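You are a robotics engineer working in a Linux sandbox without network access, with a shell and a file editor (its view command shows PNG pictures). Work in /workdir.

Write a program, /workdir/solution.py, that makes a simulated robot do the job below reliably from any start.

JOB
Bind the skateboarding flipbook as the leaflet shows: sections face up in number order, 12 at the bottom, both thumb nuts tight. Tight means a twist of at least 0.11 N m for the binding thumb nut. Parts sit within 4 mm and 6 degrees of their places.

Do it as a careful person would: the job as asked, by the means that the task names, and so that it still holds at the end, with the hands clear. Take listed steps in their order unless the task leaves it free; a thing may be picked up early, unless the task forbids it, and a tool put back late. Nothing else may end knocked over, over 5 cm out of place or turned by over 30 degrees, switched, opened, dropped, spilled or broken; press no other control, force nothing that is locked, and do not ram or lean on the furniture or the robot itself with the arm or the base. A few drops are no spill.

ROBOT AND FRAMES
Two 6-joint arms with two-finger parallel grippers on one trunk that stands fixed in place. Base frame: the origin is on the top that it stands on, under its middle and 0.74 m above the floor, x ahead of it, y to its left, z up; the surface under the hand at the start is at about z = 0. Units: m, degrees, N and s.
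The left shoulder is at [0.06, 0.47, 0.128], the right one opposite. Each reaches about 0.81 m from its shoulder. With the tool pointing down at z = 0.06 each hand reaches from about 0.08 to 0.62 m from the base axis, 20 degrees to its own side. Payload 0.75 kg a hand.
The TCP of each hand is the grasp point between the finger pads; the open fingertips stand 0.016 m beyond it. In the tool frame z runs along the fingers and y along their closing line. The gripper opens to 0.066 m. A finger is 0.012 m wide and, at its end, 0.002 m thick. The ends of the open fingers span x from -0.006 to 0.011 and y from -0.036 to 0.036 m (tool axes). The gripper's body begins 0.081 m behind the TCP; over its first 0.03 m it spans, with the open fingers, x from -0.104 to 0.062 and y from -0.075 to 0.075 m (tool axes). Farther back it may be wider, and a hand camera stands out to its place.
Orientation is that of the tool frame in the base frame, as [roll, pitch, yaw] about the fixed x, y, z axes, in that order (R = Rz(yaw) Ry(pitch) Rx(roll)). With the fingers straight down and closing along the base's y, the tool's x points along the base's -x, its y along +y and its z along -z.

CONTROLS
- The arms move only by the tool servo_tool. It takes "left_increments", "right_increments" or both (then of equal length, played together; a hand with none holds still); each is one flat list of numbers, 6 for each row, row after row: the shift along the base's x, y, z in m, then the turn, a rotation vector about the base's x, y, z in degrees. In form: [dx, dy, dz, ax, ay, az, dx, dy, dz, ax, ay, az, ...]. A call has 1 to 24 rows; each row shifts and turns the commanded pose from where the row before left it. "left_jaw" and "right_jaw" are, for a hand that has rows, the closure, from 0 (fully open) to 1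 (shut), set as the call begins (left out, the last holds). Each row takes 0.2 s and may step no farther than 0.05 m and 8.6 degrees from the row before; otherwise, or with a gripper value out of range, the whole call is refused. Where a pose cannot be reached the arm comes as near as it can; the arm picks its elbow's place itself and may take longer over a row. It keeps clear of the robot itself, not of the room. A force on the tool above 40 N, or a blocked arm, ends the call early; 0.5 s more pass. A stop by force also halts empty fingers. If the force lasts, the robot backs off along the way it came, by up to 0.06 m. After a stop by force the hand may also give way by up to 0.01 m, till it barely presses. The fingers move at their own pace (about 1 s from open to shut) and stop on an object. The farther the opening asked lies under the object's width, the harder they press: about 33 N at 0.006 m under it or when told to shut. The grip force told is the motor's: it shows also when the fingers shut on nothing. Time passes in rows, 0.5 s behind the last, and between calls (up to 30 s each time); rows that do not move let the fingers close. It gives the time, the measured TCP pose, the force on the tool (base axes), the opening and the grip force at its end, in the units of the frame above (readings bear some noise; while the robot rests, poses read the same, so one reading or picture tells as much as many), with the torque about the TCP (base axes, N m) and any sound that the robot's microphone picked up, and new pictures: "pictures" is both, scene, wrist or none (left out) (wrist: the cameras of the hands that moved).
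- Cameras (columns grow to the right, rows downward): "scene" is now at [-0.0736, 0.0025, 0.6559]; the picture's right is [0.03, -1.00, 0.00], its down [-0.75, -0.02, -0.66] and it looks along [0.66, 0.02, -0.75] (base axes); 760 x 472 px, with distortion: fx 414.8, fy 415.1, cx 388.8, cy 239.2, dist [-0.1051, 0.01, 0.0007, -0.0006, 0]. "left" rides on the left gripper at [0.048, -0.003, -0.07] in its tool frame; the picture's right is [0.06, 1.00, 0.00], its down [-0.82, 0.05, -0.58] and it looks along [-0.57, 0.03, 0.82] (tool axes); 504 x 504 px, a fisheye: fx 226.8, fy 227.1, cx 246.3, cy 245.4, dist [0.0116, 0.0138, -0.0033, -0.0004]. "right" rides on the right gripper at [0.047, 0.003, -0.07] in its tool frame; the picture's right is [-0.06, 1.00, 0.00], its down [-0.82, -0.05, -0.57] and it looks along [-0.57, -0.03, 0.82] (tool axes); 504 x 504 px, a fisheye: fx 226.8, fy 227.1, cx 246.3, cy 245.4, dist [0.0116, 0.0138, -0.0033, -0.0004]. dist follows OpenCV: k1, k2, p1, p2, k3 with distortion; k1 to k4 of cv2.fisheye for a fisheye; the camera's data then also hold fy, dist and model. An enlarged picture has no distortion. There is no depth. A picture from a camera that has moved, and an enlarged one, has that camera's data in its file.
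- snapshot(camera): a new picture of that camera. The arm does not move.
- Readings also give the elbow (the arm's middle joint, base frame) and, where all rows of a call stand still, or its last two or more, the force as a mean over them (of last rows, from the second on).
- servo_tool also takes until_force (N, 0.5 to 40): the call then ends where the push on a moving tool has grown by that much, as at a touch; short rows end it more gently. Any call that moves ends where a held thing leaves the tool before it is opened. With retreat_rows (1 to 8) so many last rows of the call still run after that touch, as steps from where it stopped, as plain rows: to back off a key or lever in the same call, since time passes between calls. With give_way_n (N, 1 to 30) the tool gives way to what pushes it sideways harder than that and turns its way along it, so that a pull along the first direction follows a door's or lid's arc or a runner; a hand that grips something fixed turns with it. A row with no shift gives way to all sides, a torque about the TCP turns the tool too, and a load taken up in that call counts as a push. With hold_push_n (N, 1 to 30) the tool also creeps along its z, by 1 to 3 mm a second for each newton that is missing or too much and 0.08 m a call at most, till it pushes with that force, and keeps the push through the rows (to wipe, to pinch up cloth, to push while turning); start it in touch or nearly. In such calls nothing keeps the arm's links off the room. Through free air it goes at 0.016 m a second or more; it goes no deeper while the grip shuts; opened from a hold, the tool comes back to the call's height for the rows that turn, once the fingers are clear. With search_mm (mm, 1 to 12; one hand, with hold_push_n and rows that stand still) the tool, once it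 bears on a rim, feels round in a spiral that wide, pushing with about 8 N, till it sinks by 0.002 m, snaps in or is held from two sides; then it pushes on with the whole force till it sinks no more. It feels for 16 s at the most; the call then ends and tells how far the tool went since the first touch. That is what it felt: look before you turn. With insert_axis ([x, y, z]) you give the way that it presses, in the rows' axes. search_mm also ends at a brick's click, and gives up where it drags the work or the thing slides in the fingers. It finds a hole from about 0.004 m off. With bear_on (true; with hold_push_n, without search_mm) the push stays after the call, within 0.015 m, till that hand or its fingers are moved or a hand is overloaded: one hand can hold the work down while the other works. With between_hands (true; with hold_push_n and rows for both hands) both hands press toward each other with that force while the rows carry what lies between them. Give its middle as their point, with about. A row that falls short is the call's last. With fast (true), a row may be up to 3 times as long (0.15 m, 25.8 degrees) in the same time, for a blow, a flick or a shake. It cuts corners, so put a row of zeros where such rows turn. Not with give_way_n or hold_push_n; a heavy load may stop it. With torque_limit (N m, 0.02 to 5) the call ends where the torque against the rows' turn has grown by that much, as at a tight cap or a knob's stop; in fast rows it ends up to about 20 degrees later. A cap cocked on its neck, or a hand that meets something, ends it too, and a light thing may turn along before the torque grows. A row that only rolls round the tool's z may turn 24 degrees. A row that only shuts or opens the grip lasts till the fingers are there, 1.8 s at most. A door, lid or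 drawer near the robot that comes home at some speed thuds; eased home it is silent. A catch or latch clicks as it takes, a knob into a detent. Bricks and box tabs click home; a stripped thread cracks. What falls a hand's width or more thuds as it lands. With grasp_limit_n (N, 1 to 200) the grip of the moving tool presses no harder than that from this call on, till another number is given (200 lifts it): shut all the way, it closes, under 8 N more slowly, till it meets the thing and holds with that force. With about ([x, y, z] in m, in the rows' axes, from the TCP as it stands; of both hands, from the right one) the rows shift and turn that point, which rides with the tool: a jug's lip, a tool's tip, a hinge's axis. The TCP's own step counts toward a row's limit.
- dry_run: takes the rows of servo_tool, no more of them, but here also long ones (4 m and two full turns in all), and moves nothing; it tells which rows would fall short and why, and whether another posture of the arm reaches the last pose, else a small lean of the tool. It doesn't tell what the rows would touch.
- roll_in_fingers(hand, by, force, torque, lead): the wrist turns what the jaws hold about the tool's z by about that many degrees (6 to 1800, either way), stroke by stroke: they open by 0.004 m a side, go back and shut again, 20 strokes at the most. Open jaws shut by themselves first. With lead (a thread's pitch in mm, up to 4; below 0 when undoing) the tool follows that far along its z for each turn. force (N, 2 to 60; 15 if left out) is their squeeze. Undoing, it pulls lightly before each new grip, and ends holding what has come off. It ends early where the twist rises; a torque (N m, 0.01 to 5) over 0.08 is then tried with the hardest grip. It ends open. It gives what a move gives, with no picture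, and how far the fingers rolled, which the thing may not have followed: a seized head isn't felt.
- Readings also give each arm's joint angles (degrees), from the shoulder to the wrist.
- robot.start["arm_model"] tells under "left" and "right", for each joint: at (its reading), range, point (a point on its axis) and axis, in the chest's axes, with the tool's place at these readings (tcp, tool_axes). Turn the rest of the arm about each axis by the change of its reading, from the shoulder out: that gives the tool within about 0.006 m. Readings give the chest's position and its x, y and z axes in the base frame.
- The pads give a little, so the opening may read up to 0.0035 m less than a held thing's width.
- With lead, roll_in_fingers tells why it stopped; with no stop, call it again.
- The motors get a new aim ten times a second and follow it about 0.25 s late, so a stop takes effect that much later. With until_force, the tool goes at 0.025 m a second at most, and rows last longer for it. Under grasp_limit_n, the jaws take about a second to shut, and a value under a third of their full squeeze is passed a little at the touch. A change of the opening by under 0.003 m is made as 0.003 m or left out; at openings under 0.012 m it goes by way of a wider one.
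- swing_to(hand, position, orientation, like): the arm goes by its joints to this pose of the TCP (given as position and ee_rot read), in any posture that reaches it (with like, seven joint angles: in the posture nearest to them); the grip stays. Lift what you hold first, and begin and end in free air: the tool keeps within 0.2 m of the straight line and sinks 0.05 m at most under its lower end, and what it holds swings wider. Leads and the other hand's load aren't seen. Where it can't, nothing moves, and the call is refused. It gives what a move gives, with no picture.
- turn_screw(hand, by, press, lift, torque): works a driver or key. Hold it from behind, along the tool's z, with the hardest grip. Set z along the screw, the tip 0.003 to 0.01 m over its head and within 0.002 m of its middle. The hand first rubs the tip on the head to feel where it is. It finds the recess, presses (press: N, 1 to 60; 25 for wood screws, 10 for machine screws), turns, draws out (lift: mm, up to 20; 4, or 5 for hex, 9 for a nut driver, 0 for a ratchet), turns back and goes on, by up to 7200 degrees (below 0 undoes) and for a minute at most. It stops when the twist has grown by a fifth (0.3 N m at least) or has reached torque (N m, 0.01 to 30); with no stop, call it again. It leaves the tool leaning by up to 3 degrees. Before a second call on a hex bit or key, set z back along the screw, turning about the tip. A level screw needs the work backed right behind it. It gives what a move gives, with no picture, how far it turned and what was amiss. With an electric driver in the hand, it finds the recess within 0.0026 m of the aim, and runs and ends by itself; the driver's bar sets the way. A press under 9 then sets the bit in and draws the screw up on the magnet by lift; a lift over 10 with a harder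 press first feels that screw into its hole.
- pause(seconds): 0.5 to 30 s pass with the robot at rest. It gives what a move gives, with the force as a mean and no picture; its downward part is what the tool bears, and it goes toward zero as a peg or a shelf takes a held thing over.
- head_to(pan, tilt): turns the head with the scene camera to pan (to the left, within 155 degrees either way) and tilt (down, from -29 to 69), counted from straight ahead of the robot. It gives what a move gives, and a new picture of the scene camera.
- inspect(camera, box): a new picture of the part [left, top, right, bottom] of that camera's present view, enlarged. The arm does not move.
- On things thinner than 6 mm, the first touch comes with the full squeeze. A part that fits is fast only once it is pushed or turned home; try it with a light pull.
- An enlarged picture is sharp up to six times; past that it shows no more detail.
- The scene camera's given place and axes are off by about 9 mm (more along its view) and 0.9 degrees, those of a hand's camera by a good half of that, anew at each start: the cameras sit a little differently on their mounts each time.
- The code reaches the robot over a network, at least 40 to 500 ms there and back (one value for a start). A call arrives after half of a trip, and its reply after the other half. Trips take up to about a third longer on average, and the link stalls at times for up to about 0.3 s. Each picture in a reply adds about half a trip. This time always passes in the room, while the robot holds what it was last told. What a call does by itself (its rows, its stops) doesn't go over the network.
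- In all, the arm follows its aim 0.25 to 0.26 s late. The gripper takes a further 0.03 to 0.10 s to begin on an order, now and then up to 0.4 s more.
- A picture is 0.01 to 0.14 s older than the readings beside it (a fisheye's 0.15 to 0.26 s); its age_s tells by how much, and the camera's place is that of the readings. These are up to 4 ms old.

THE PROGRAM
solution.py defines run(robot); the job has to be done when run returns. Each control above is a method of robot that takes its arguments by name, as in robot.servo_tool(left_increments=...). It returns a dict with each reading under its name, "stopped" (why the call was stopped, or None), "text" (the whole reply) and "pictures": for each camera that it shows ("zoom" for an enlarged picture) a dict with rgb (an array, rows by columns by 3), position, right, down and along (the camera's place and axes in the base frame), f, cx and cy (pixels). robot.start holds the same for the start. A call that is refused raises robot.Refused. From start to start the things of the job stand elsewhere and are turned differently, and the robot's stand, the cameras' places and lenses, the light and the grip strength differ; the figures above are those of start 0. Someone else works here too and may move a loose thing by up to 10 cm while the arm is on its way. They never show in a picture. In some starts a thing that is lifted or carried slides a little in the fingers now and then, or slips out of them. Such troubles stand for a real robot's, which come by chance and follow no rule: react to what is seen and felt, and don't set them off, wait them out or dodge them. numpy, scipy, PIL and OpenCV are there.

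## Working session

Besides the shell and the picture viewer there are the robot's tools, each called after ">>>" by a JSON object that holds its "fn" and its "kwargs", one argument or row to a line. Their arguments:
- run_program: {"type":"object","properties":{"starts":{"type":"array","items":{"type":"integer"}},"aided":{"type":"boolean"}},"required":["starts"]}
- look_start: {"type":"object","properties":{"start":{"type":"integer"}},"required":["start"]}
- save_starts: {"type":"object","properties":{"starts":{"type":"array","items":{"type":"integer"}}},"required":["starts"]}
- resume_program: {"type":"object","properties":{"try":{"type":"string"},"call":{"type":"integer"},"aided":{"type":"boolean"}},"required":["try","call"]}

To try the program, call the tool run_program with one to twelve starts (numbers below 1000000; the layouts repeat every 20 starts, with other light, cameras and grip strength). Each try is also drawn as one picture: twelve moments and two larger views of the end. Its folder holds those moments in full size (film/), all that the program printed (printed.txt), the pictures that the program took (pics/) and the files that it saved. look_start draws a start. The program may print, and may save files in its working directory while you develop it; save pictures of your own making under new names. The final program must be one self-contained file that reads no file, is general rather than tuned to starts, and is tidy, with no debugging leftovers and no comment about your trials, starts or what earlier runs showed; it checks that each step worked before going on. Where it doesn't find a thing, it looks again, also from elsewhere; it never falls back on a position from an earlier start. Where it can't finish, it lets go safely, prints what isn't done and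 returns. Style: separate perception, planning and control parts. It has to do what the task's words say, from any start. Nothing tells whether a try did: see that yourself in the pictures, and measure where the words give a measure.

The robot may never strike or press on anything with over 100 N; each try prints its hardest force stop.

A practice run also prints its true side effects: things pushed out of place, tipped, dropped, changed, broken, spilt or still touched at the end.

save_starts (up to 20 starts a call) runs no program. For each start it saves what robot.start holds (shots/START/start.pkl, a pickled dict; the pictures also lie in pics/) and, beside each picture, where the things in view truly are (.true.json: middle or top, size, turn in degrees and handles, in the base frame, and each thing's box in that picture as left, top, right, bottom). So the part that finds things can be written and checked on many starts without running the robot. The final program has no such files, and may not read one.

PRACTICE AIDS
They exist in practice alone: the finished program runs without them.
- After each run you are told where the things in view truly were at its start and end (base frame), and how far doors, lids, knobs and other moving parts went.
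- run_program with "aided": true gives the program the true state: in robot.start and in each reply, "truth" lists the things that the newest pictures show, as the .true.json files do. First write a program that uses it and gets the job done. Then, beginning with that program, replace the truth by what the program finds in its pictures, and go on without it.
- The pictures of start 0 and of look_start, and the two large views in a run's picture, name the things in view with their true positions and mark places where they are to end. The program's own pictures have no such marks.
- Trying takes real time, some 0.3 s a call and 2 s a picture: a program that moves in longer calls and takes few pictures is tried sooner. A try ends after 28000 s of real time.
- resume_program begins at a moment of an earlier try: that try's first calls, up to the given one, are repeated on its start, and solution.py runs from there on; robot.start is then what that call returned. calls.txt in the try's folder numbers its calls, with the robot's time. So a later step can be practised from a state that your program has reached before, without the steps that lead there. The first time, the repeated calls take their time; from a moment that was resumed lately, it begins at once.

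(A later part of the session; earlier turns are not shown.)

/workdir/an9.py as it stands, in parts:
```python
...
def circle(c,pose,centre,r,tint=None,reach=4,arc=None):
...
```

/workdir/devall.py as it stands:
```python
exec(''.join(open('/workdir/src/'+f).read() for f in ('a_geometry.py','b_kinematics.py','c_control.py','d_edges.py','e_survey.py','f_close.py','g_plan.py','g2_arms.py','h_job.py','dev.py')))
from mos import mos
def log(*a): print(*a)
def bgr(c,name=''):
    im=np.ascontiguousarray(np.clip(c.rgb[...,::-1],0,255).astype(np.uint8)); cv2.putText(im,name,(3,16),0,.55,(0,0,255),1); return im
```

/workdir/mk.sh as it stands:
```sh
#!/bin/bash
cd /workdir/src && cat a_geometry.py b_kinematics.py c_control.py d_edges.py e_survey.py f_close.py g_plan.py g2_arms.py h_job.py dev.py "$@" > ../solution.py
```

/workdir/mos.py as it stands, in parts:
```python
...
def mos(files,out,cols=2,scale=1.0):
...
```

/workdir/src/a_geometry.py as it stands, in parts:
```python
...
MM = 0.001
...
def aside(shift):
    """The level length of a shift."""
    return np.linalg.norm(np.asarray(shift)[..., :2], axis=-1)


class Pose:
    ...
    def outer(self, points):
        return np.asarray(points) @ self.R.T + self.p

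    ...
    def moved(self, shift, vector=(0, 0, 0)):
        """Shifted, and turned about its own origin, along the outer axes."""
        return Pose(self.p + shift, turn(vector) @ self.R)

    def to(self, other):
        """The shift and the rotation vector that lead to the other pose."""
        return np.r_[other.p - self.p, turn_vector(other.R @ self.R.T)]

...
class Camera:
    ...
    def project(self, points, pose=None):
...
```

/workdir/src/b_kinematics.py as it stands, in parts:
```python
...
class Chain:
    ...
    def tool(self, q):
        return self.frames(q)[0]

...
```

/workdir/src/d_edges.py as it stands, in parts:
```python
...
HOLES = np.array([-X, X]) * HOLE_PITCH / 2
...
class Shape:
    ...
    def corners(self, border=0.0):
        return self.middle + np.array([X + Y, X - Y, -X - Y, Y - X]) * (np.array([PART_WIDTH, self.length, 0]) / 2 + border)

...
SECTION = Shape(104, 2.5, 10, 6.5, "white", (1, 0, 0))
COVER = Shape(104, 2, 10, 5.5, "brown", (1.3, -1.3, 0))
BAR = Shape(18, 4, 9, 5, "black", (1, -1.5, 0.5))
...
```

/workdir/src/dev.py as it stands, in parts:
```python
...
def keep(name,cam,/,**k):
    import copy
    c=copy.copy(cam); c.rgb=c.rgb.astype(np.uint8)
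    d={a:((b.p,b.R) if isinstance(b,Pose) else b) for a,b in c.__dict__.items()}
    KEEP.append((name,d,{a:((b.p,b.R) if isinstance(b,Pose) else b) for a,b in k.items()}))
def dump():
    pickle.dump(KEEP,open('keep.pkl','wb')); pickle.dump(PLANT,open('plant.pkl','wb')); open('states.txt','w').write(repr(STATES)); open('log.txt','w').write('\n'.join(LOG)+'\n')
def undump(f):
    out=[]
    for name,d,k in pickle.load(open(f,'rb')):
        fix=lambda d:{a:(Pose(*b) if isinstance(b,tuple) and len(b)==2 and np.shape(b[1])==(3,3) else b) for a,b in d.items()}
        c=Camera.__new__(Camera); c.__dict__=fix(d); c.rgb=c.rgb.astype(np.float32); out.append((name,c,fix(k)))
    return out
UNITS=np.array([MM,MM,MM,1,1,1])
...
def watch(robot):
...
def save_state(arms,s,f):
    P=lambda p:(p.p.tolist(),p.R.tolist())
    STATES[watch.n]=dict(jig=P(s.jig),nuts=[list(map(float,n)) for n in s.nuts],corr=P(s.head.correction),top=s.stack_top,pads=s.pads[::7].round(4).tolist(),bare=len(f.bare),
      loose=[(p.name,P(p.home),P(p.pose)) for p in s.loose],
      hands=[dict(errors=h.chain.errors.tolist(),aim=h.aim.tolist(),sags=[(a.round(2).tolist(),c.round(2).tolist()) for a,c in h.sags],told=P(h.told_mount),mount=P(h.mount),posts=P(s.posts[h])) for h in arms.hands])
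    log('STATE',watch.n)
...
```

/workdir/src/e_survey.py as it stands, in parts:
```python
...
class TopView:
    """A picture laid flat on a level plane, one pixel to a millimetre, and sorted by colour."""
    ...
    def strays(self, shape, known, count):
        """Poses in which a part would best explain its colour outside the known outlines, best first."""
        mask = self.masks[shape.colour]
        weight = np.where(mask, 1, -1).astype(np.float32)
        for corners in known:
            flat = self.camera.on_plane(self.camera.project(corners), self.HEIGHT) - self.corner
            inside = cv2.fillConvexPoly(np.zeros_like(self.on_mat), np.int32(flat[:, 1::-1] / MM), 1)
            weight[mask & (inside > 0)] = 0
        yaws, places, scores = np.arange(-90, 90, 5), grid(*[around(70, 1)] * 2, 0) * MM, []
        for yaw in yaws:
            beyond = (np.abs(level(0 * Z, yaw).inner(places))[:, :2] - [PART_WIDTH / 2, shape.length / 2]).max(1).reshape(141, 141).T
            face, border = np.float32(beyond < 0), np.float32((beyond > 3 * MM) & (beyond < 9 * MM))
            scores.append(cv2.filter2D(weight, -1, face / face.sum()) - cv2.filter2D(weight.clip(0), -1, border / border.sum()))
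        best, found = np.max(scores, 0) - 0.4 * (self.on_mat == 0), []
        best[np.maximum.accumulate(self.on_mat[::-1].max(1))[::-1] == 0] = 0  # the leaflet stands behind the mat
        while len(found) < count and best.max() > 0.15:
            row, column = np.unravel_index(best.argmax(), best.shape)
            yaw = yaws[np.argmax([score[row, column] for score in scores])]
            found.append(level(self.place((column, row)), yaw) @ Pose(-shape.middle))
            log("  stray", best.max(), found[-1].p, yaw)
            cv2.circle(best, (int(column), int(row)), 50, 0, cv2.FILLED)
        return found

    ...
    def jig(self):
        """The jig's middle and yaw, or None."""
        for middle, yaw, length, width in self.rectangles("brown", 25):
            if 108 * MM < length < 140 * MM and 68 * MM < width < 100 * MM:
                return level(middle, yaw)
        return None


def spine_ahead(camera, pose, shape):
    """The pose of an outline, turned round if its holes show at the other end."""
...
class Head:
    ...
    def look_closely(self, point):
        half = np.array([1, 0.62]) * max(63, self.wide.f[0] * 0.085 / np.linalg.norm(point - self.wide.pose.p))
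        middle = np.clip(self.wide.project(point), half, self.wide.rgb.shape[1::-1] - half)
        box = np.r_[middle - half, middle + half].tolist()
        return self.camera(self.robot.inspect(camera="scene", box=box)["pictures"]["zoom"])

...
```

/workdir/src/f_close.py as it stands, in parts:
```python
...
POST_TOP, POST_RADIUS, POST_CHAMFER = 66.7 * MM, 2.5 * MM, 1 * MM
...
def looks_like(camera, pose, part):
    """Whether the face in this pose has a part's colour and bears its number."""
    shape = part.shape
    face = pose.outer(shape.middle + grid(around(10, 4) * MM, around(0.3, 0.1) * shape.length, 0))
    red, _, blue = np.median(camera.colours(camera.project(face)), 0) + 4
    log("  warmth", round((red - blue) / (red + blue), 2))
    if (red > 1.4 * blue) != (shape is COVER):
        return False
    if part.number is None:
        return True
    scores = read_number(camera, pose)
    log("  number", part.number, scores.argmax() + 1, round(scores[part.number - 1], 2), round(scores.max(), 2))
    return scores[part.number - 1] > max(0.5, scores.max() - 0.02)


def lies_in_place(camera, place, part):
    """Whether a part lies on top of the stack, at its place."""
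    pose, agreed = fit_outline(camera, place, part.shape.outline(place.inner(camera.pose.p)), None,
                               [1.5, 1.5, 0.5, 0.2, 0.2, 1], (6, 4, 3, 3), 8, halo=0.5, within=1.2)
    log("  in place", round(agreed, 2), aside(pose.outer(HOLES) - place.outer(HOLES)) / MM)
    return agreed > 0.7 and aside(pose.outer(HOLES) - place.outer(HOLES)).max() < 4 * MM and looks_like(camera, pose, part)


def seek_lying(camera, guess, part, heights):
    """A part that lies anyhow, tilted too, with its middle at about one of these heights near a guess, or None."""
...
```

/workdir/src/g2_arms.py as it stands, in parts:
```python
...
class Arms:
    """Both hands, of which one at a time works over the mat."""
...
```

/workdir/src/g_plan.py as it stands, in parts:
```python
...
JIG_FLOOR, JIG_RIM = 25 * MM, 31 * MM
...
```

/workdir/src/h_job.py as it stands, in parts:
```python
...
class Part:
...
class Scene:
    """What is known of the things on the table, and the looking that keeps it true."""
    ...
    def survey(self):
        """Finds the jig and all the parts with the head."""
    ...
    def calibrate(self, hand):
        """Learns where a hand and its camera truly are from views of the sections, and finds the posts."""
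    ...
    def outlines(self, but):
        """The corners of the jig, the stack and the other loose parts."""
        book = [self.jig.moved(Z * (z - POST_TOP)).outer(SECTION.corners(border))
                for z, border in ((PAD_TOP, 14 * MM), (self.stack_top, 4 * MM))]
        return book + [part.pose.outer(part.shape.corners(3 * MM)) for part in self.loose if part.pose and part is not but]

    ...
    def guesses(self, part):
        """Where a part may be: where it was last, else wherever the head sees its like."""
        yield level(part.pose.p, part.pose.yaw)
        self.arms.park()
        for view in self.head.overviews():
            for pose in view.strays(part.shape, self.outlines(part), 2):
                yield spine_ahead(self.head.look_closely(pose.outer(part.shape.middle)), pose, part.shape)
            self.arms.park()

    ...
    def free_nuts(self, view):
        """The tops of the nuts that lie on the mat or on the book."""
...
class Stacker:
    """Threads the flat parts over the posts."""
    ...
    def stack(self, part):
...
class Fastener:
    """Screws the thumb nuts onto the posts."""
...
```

```bash
cd /workdir && python - <<'E'
p='src/e_survey.py'; s=open(p).read()
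s=s.replace('''        best, found = np.max(scores, 0) - 0.4 * (self.on_mat == 0), []
        best[np.maximum.accumulate(self.on_mat[::-1].max(1))[::-1] == 0] = 0  # the leaflet stands behind the mat
''','''        near_mat = cv2.dilate(self.on_mat, np.ones((101, 201)), anchor=(100, 0))  # but not behind it, by the leaflet
        best, found = (np.max(scores, 0) - 0.4 * (self.on_mat == 0)) * near_mat, []
''')
open(p,'w').write(s)
p='src/h_job.py'; s=open(p).read()
s=s.replace('''            for pose in view.strays(part.shape, self.outlines(part), 2):
                yield spine_ahead(self.head.look_closely(pose.outer(part.shape.middle)), pose, part.shape)
''','''            yield from [spine_ahead(self.head.look_closely(pose.outer(part.shape.middle)), pose, part.shape)
                        for pose in view.strays(part.shape, self.outlines(part), 2)]
''')
open(p,'w').write(s)
E
cat an14.py | head -30; cat > o5.py <<'E'
exec(open('devall.py').read())
import glob
L=[]
def log(*a): L.append(a)
for r in sorted(glob.glob('runs/026_*')):
    K=undump(r+'/keep.pkl'); out=[]
    for n,c,k in K:
        if n!='done': continue
        nm=k['name']; sh=COVER if 'cover' in nm else BAR if 'bar' in nm else SECTION
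        part=Part(nm,sh,int(nm.split()[-1]) if sh is SECTION else None)
        L.clear()
        top=k['top']
        ok=lies_in_place(c,k['posts'].moved(Z*(top+sh.thickness-POST_TOP)),part)
        w=[a[1] for a in L if 'warmth' in a[0]]
        out.append(('' if ok else 'NO')+str(w[0] if w else None))
    print(r,' '.join(out))
E
python o5.py
```

```text
exec(open('devall.py').read())
import glob
def log(*a): pass
R=[]
for d in sorted(glob.glob('runs/026_*')):
    for n,c,k in undump(d+'/keep.pkl'):
        if n!='done': continue
        name=k['name']; shape=SECTION if 'sec' in name else COVER if 'cov' in name else BAR
        exp=level([*k['posts'].p[:2],k['posts'].p[2]-POST_TOP+k['top']],k['posts'].yaw)
        pose,ag=fit_outline(c,exp,shape.outline(exp.inner(c.pose.p)),None,[1.5,1.5,.5,.2,.2,1],(6,4,3,3),8,halo=.5,within=1.2)
        sc=read_number(c,pose) if shape is SECTION else np.ones(12); num=int(name.split()[1]) if shape is SECTION else 1
        own=sc[num-1]; oth=np.delete(sc,num-1).max()
        R.append((d[-2:],name,ag,aside(pose.outer(HOLES)-exp.outer(HOLES)).max()/MM,(pose.p-exp.p)[2]/MM,pose.tilt,own,own-oth))
for key in ('sec','cov','bar'):
    v=np.array([r[2:] for r in R if key in r[1]]); print(key,len(v)); print(np.percentile(v,[0,3,50,97,100],axis=0))
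for r in sorted(R,key=lambda r:r[2])[:4]: print(r[:2],np.array(r[2:]))
for r in sorted([r for r in R if 'sec' in r[1]],key=lambda r:r[7])[:5]: print(r[:2],np.array(r[2:]))
runs/026_start42 0.02 0.02 0.04 0.04 0.01 0.03 0.02 0.03 0.04 0.02 0.0 0.02 0.34 0.08
runs/026_start43 -0.02 -0.02 -0.0 -0.01 -0.03 -0.01 -0.03 -0.01 0.0 -0.03 -0.01 -0.03 0.24 -0.04
runs/026_start46 -0.02 -0.01 -0.01 NONone -0.02 -0.01 -0.02 -0.0 -0.0 -0.01 -0.01 -0.02 0.25 -0.04
runs/026_start47 -0.06 -0.05 0.01 0.01 -0.05 0.01 -0.01 0.01 0.01 -0.04 0.0 -0.02 0.29 0.01
runs/026_start49 -0.06 -0.06 -0.01 -0.05 -0.06 -0.07 -0.06 -0.07 -0.07 -0.05 -0.03 -0.06 0.21 -0.13
runs/026_start50 0.05 0.04 0.01 0.02 0.04 0.02 0.05 0.02 0.02 0.04 0.01 0.04
runs/026_start51 0.03 0.03 0.02 0.02 0.01 0.03 0.01 0.02 0.02 0.02 0.01 0.01 0.3 0.03
runs/026_start52 -0.01
runs/026_start53 -0.02 -0.04 -0.01 -0.01
runs/026_start56 -0.01 -0.01 0.01 0.01 -0.01
runs/026_start57 -0.03 -0.03 -0.01 -0.01 -0.02 -0.01 -0.03 -0.01 -0.01 -0.03 -0.01 -0.03 0.26 -0.03
runs/026_start59 -0.07 -0.07 -0.02 -0.03 -0.06 -0.0 -0.07 -0.03 -0.02 -0.07 -0.02 -0.06 0.22 -0.07
```

```bash
cd /workdir && sed -i 's/red > 1.4 \* blue/red > 1.33 * blue/' src/f_close.py && cat > o6.py <<'E'
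exec(open('devall.py').read())
import glob,time
def draw(c,pose,sh,im,col):
    cv2.polylines(im,[np.int32(c.project(pose.outer(sh.corners()))*16)],True,col,1,cv2.LINE_AA,4)
    for h in c.project(pose.outer(HOLES)): cv2.circle(im,np.int32(h),2,col)
ims=[]
K=undump('runs/026_start46/keep.pkl')
for n,c,k in K:
    if n=='done' and k['name']=='section 9':
        part=Part(k['name'],SECTION,9); pl=k['posts'].moved(Z*(k['top']+SECTION.thickness-POST_TOP))
        print(lies_in_place(c,pl,part)); im=bgr(c); draw(c,pl,SECTION,im,(0,0,255))
        t=time.process_time()
        p=seek_lying(c,pl,part,[5*MM,13*MM,21*MM]+list(np.arange(JIG_RIM, POST_TOP + 8 * MM, 8 * MM)))
        print('time',time.process_time()-t,p and pl.to(p)/UNITS)
        if p: draw(c,p,SECTION,im,(0,255,0))
        ims.append(im)
for r in (50,52,53,56):
    for n,c,k in undump(f'runs/026_start{r}/keep.pkl'):
        if n=='lost': print(r,k.keys(),c.model); ims.append(cv2.resize(bgr(c,str(r)),(504,504)))
mos(ims,'pics/a.png',3,1)
E
python o6.py; grep -n "section 9" -A14 runs/026_start46/log.txt | head -30
```

```text
  in place 0.56 [5.24 4.46]
False
  sought 0.96 [310.6  -42.47  54.79] 1.8 18.5
  warmth -0.01
  number 9 9 0.94 0.94
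time 8.381185207 [-0.45 -1.57 30.51 18.52  0.59  1.14]
50 dict_keys([]) fisheye
52 dict_keys([]) fisheye
53 dict_keys([]) fisheye
56 dict_keys([]) fisheye
68:== section 9 left 20 144 191.8
69-  lying 1.0
70-card [-0.28  0.31 -0.99  0.    0.   -0.  ]
71-  lying 1.0
72-card [-0.36  0.32  0.33  0.    0.    0.02]
73-down [ 0.12  0.76  0.48 -0.42 -0.09 -0.54]
74-  held 0.97 [ 1.41  0.89 -0.19  0.18  0.31 -0.44]
75-  held 0.92 [ 0.05 -0.03  0.01  0.38 -0.03  0.1 ]
76-  tips 1.0
77-posts [ 0.11  0.24  0.04 -0.    0.    0.39] [309.85  -1.1   66.86]
78-over False [-0.35  1.31  0.5   0.22 -0.27 -0.14]
79-on [-0.31  2.27 -3.56  1.12  0.04 -0.42] [3.0, -4.5, 12.4]
80-  held 0.84 [ 0.1  -0.05 -0.89 -0.34 -4.27 -0.11]
81-sunk [0.4  0.59] ([0.31, -0.052, 0.065], -89.0, 3)
82-on [ 0.53 -0.98  2.1  -3.14 -0.23 -1.01] [3.5, -2.9, 4.9]
--
95:MOVED 202 1 section 9 [0.31, -0.049, 0.053] [0.31, -0.049, 0.034] -90.0 0
96-over True [ 0.33  0.07  0.37  0.05 -0.12  0.14]
97-on [ 0.11 -0.49  0.91 -0.07 -0.13  0.28] [2.0, 2.4, 3.7]
98-  held 0.74 [ 0.22  0.02  0.09  0.1   0.02 -0.01]
99-sunk [5.25 5.4 ] ([0.308, -0.05, 0.063], -91.0, 0)
100-done ([0.308, -0.05, 0.037], -91.0, 0)
101-== section 7 left 20 220 301.3
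102-  lying 1.0
103-card [-0.54  1.43 -1.98  0.    0.    0.02]
104-  lying 1.0
105-card [-0.08  0.23  0.62  0.    0.   -0.04]
106-down [ 0.12 -1.12  0.17 -0.91  0.14 -0.08]
107-  held 0.89 [ 0.74  0.94 -0.71  0.32 -0.01 -0.67]
108-  held 0.96 [ 0.    0.02 -0.06  0.38 -0.06  0.08]
```

View /workdir/pics/a.png

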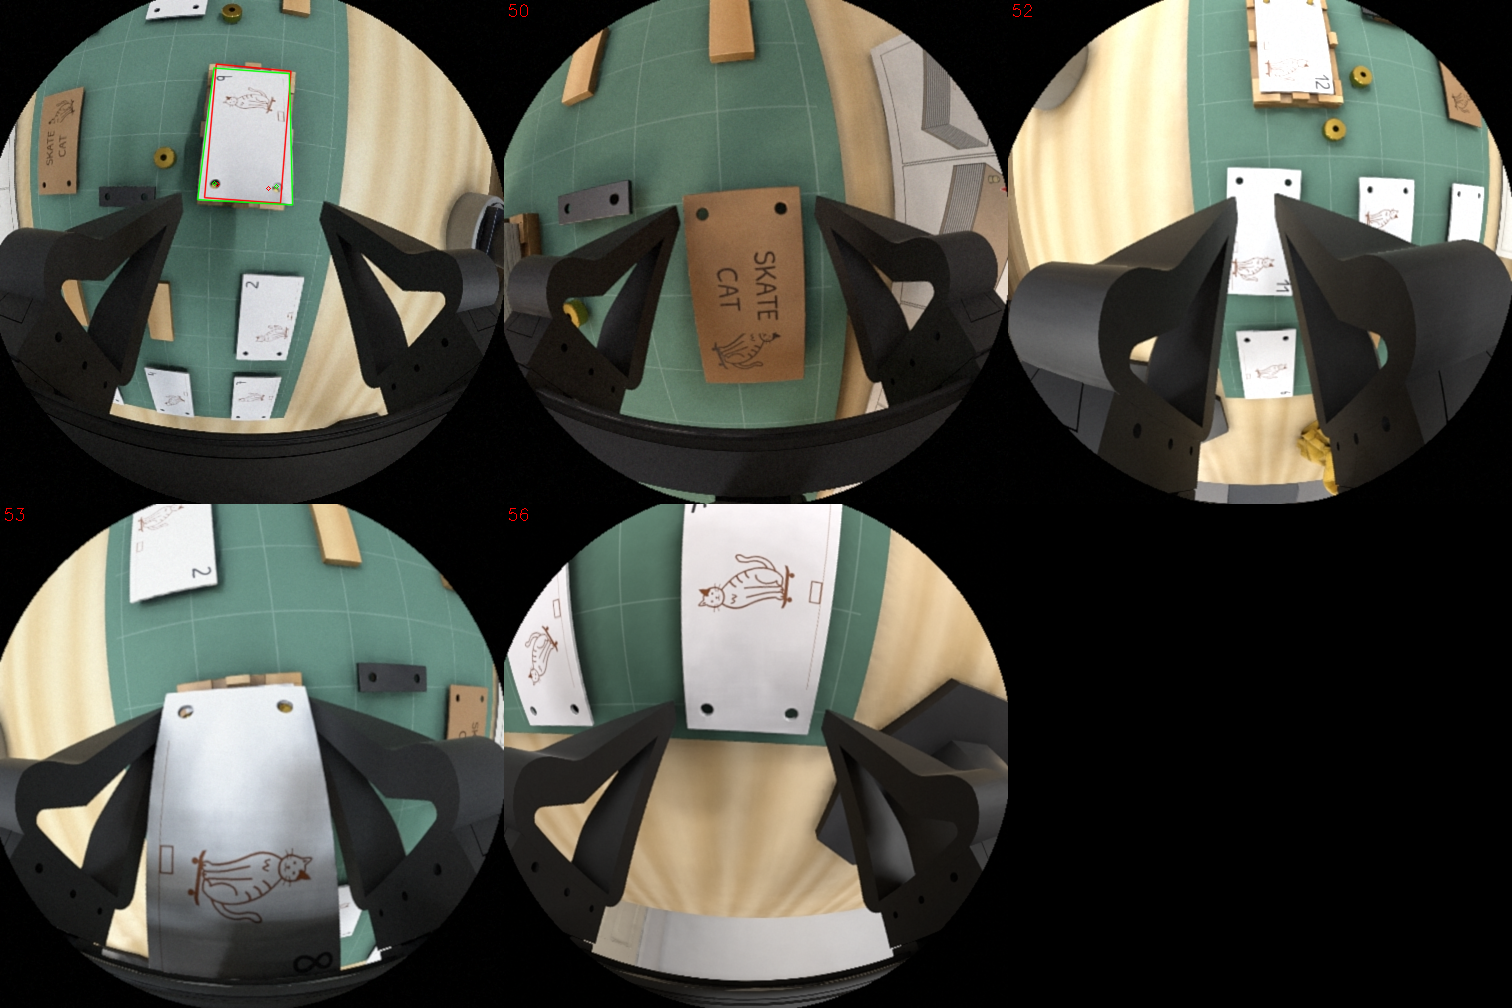

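```bash
cd /workdir && cat > o7.py <<'E'
exec(open('devall.py').read())
import glob,time,re
def log(*a): pass
class A: pass
for r in sorted(glob.glob('runs/026_*')):
    K=undump(r+'/keep.pkl'); out=[]
    T=[np.array(eval(m))*1e3 for m in re.findall(r'NUTAT \d+ (\[.*?\])',open(r+'/log.txt').read())]
    for n,c,k in K:
        if n!='done': continue
        s=Scene(None,None); s.jig=k['posts']; s.stack_top=k['top']
        nuts=s.free_nuts(TopView(c,c.tool.p,(0.18,0.18)))
        out.append('/'.join('%d'%min(aside(np.array(T)-n*1e3)) for n in nuts) or '-')
    print(r,len(T),' '.join(out))
E
python o7.py
```

```text
runs/026_start42 2 15 - 15/15 16/15 17 15/15 - 15/15 15/15 16 16/15 - 15/15 15/15
runs/026_start43 2 - 9 10/9 10/9 8 10/9 - 10/9 10/9 8 10/9 8 10 10/9
runs/026_start46 2 6 6 7/6 7/7 6 7/9 6 7/7 7/7 6 7/7 6 6 7/7
runs/026_start47 2 - - 15/16 16/17 - 16 - 15/16 16/17 - 15/16 - 15/16 16/16
runs/026_start49 2 - - 5/4 4 - 4 - 4 5 - 4 - - 4/5
runs/026_start50 2 - - 13 13 - 13 - 13 12 - 13 -
runs/026_start51 2 22 22 22/22 22/21 22 22/21 24 22/22 22/22 22 22/21 23 22 22/21
runs/026_start52 2 12/13
runs/026_start53 2 11 12 11/12 10/11
runs/026_start56 2 5 4 5/5 5/5 4
runs/026_start57 2 - - 8/8 8/8 - 9/8 - 9/9 8/8 - 8/8 - 8/8 8/8
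runs/026_start59 2 5 5 6/6 6/5 - 6/6 - 7/6 6/6 5 6/6 5 6/6 6/6
```

```bash
cd /workdir && cat > src/x1.py <<'E'
def run(robot):
    import traceback
    watch(robot)
    arms = Arms(robot); scene = Scene(robot, arms); stacker = Stacker(arms, scene); fastener = Fastener(arms, scene)
    rng=np.random.default_rng(int(robot.start['left_position'][0]*1e4)+int(robot.start['right_position'][2]*1e4))
    try:
        scene.survey()
        for hand in arms.hands: scene.calibrate(hand)
        kinds=list(rng.permutation(6))
        for k in kinds[:3]:
            part=scene.loose[0]; way=(scene.jig.p-part.pose.p)*[1,1,0]/MM
            f=[("lift",),("carry",),("carry",way*.3,[0,0,0]),("carry",way*.65,[0,0,0]),("beside",),("over",)][k]
            FAULTS[:]=[f]
            save_state(arms, scene, fastener)
            t=watch.n
            stacker.stack(part); print(part.name,f[0],k,'ok',watch.n-t)
    except Exception as e:
        print('FAIL',f[0],k,repr(e)); log(traceback.format_exc())
    dump()
E
./mk.sh x1.py && python -c "import solution"
```

```text
(no output)
```

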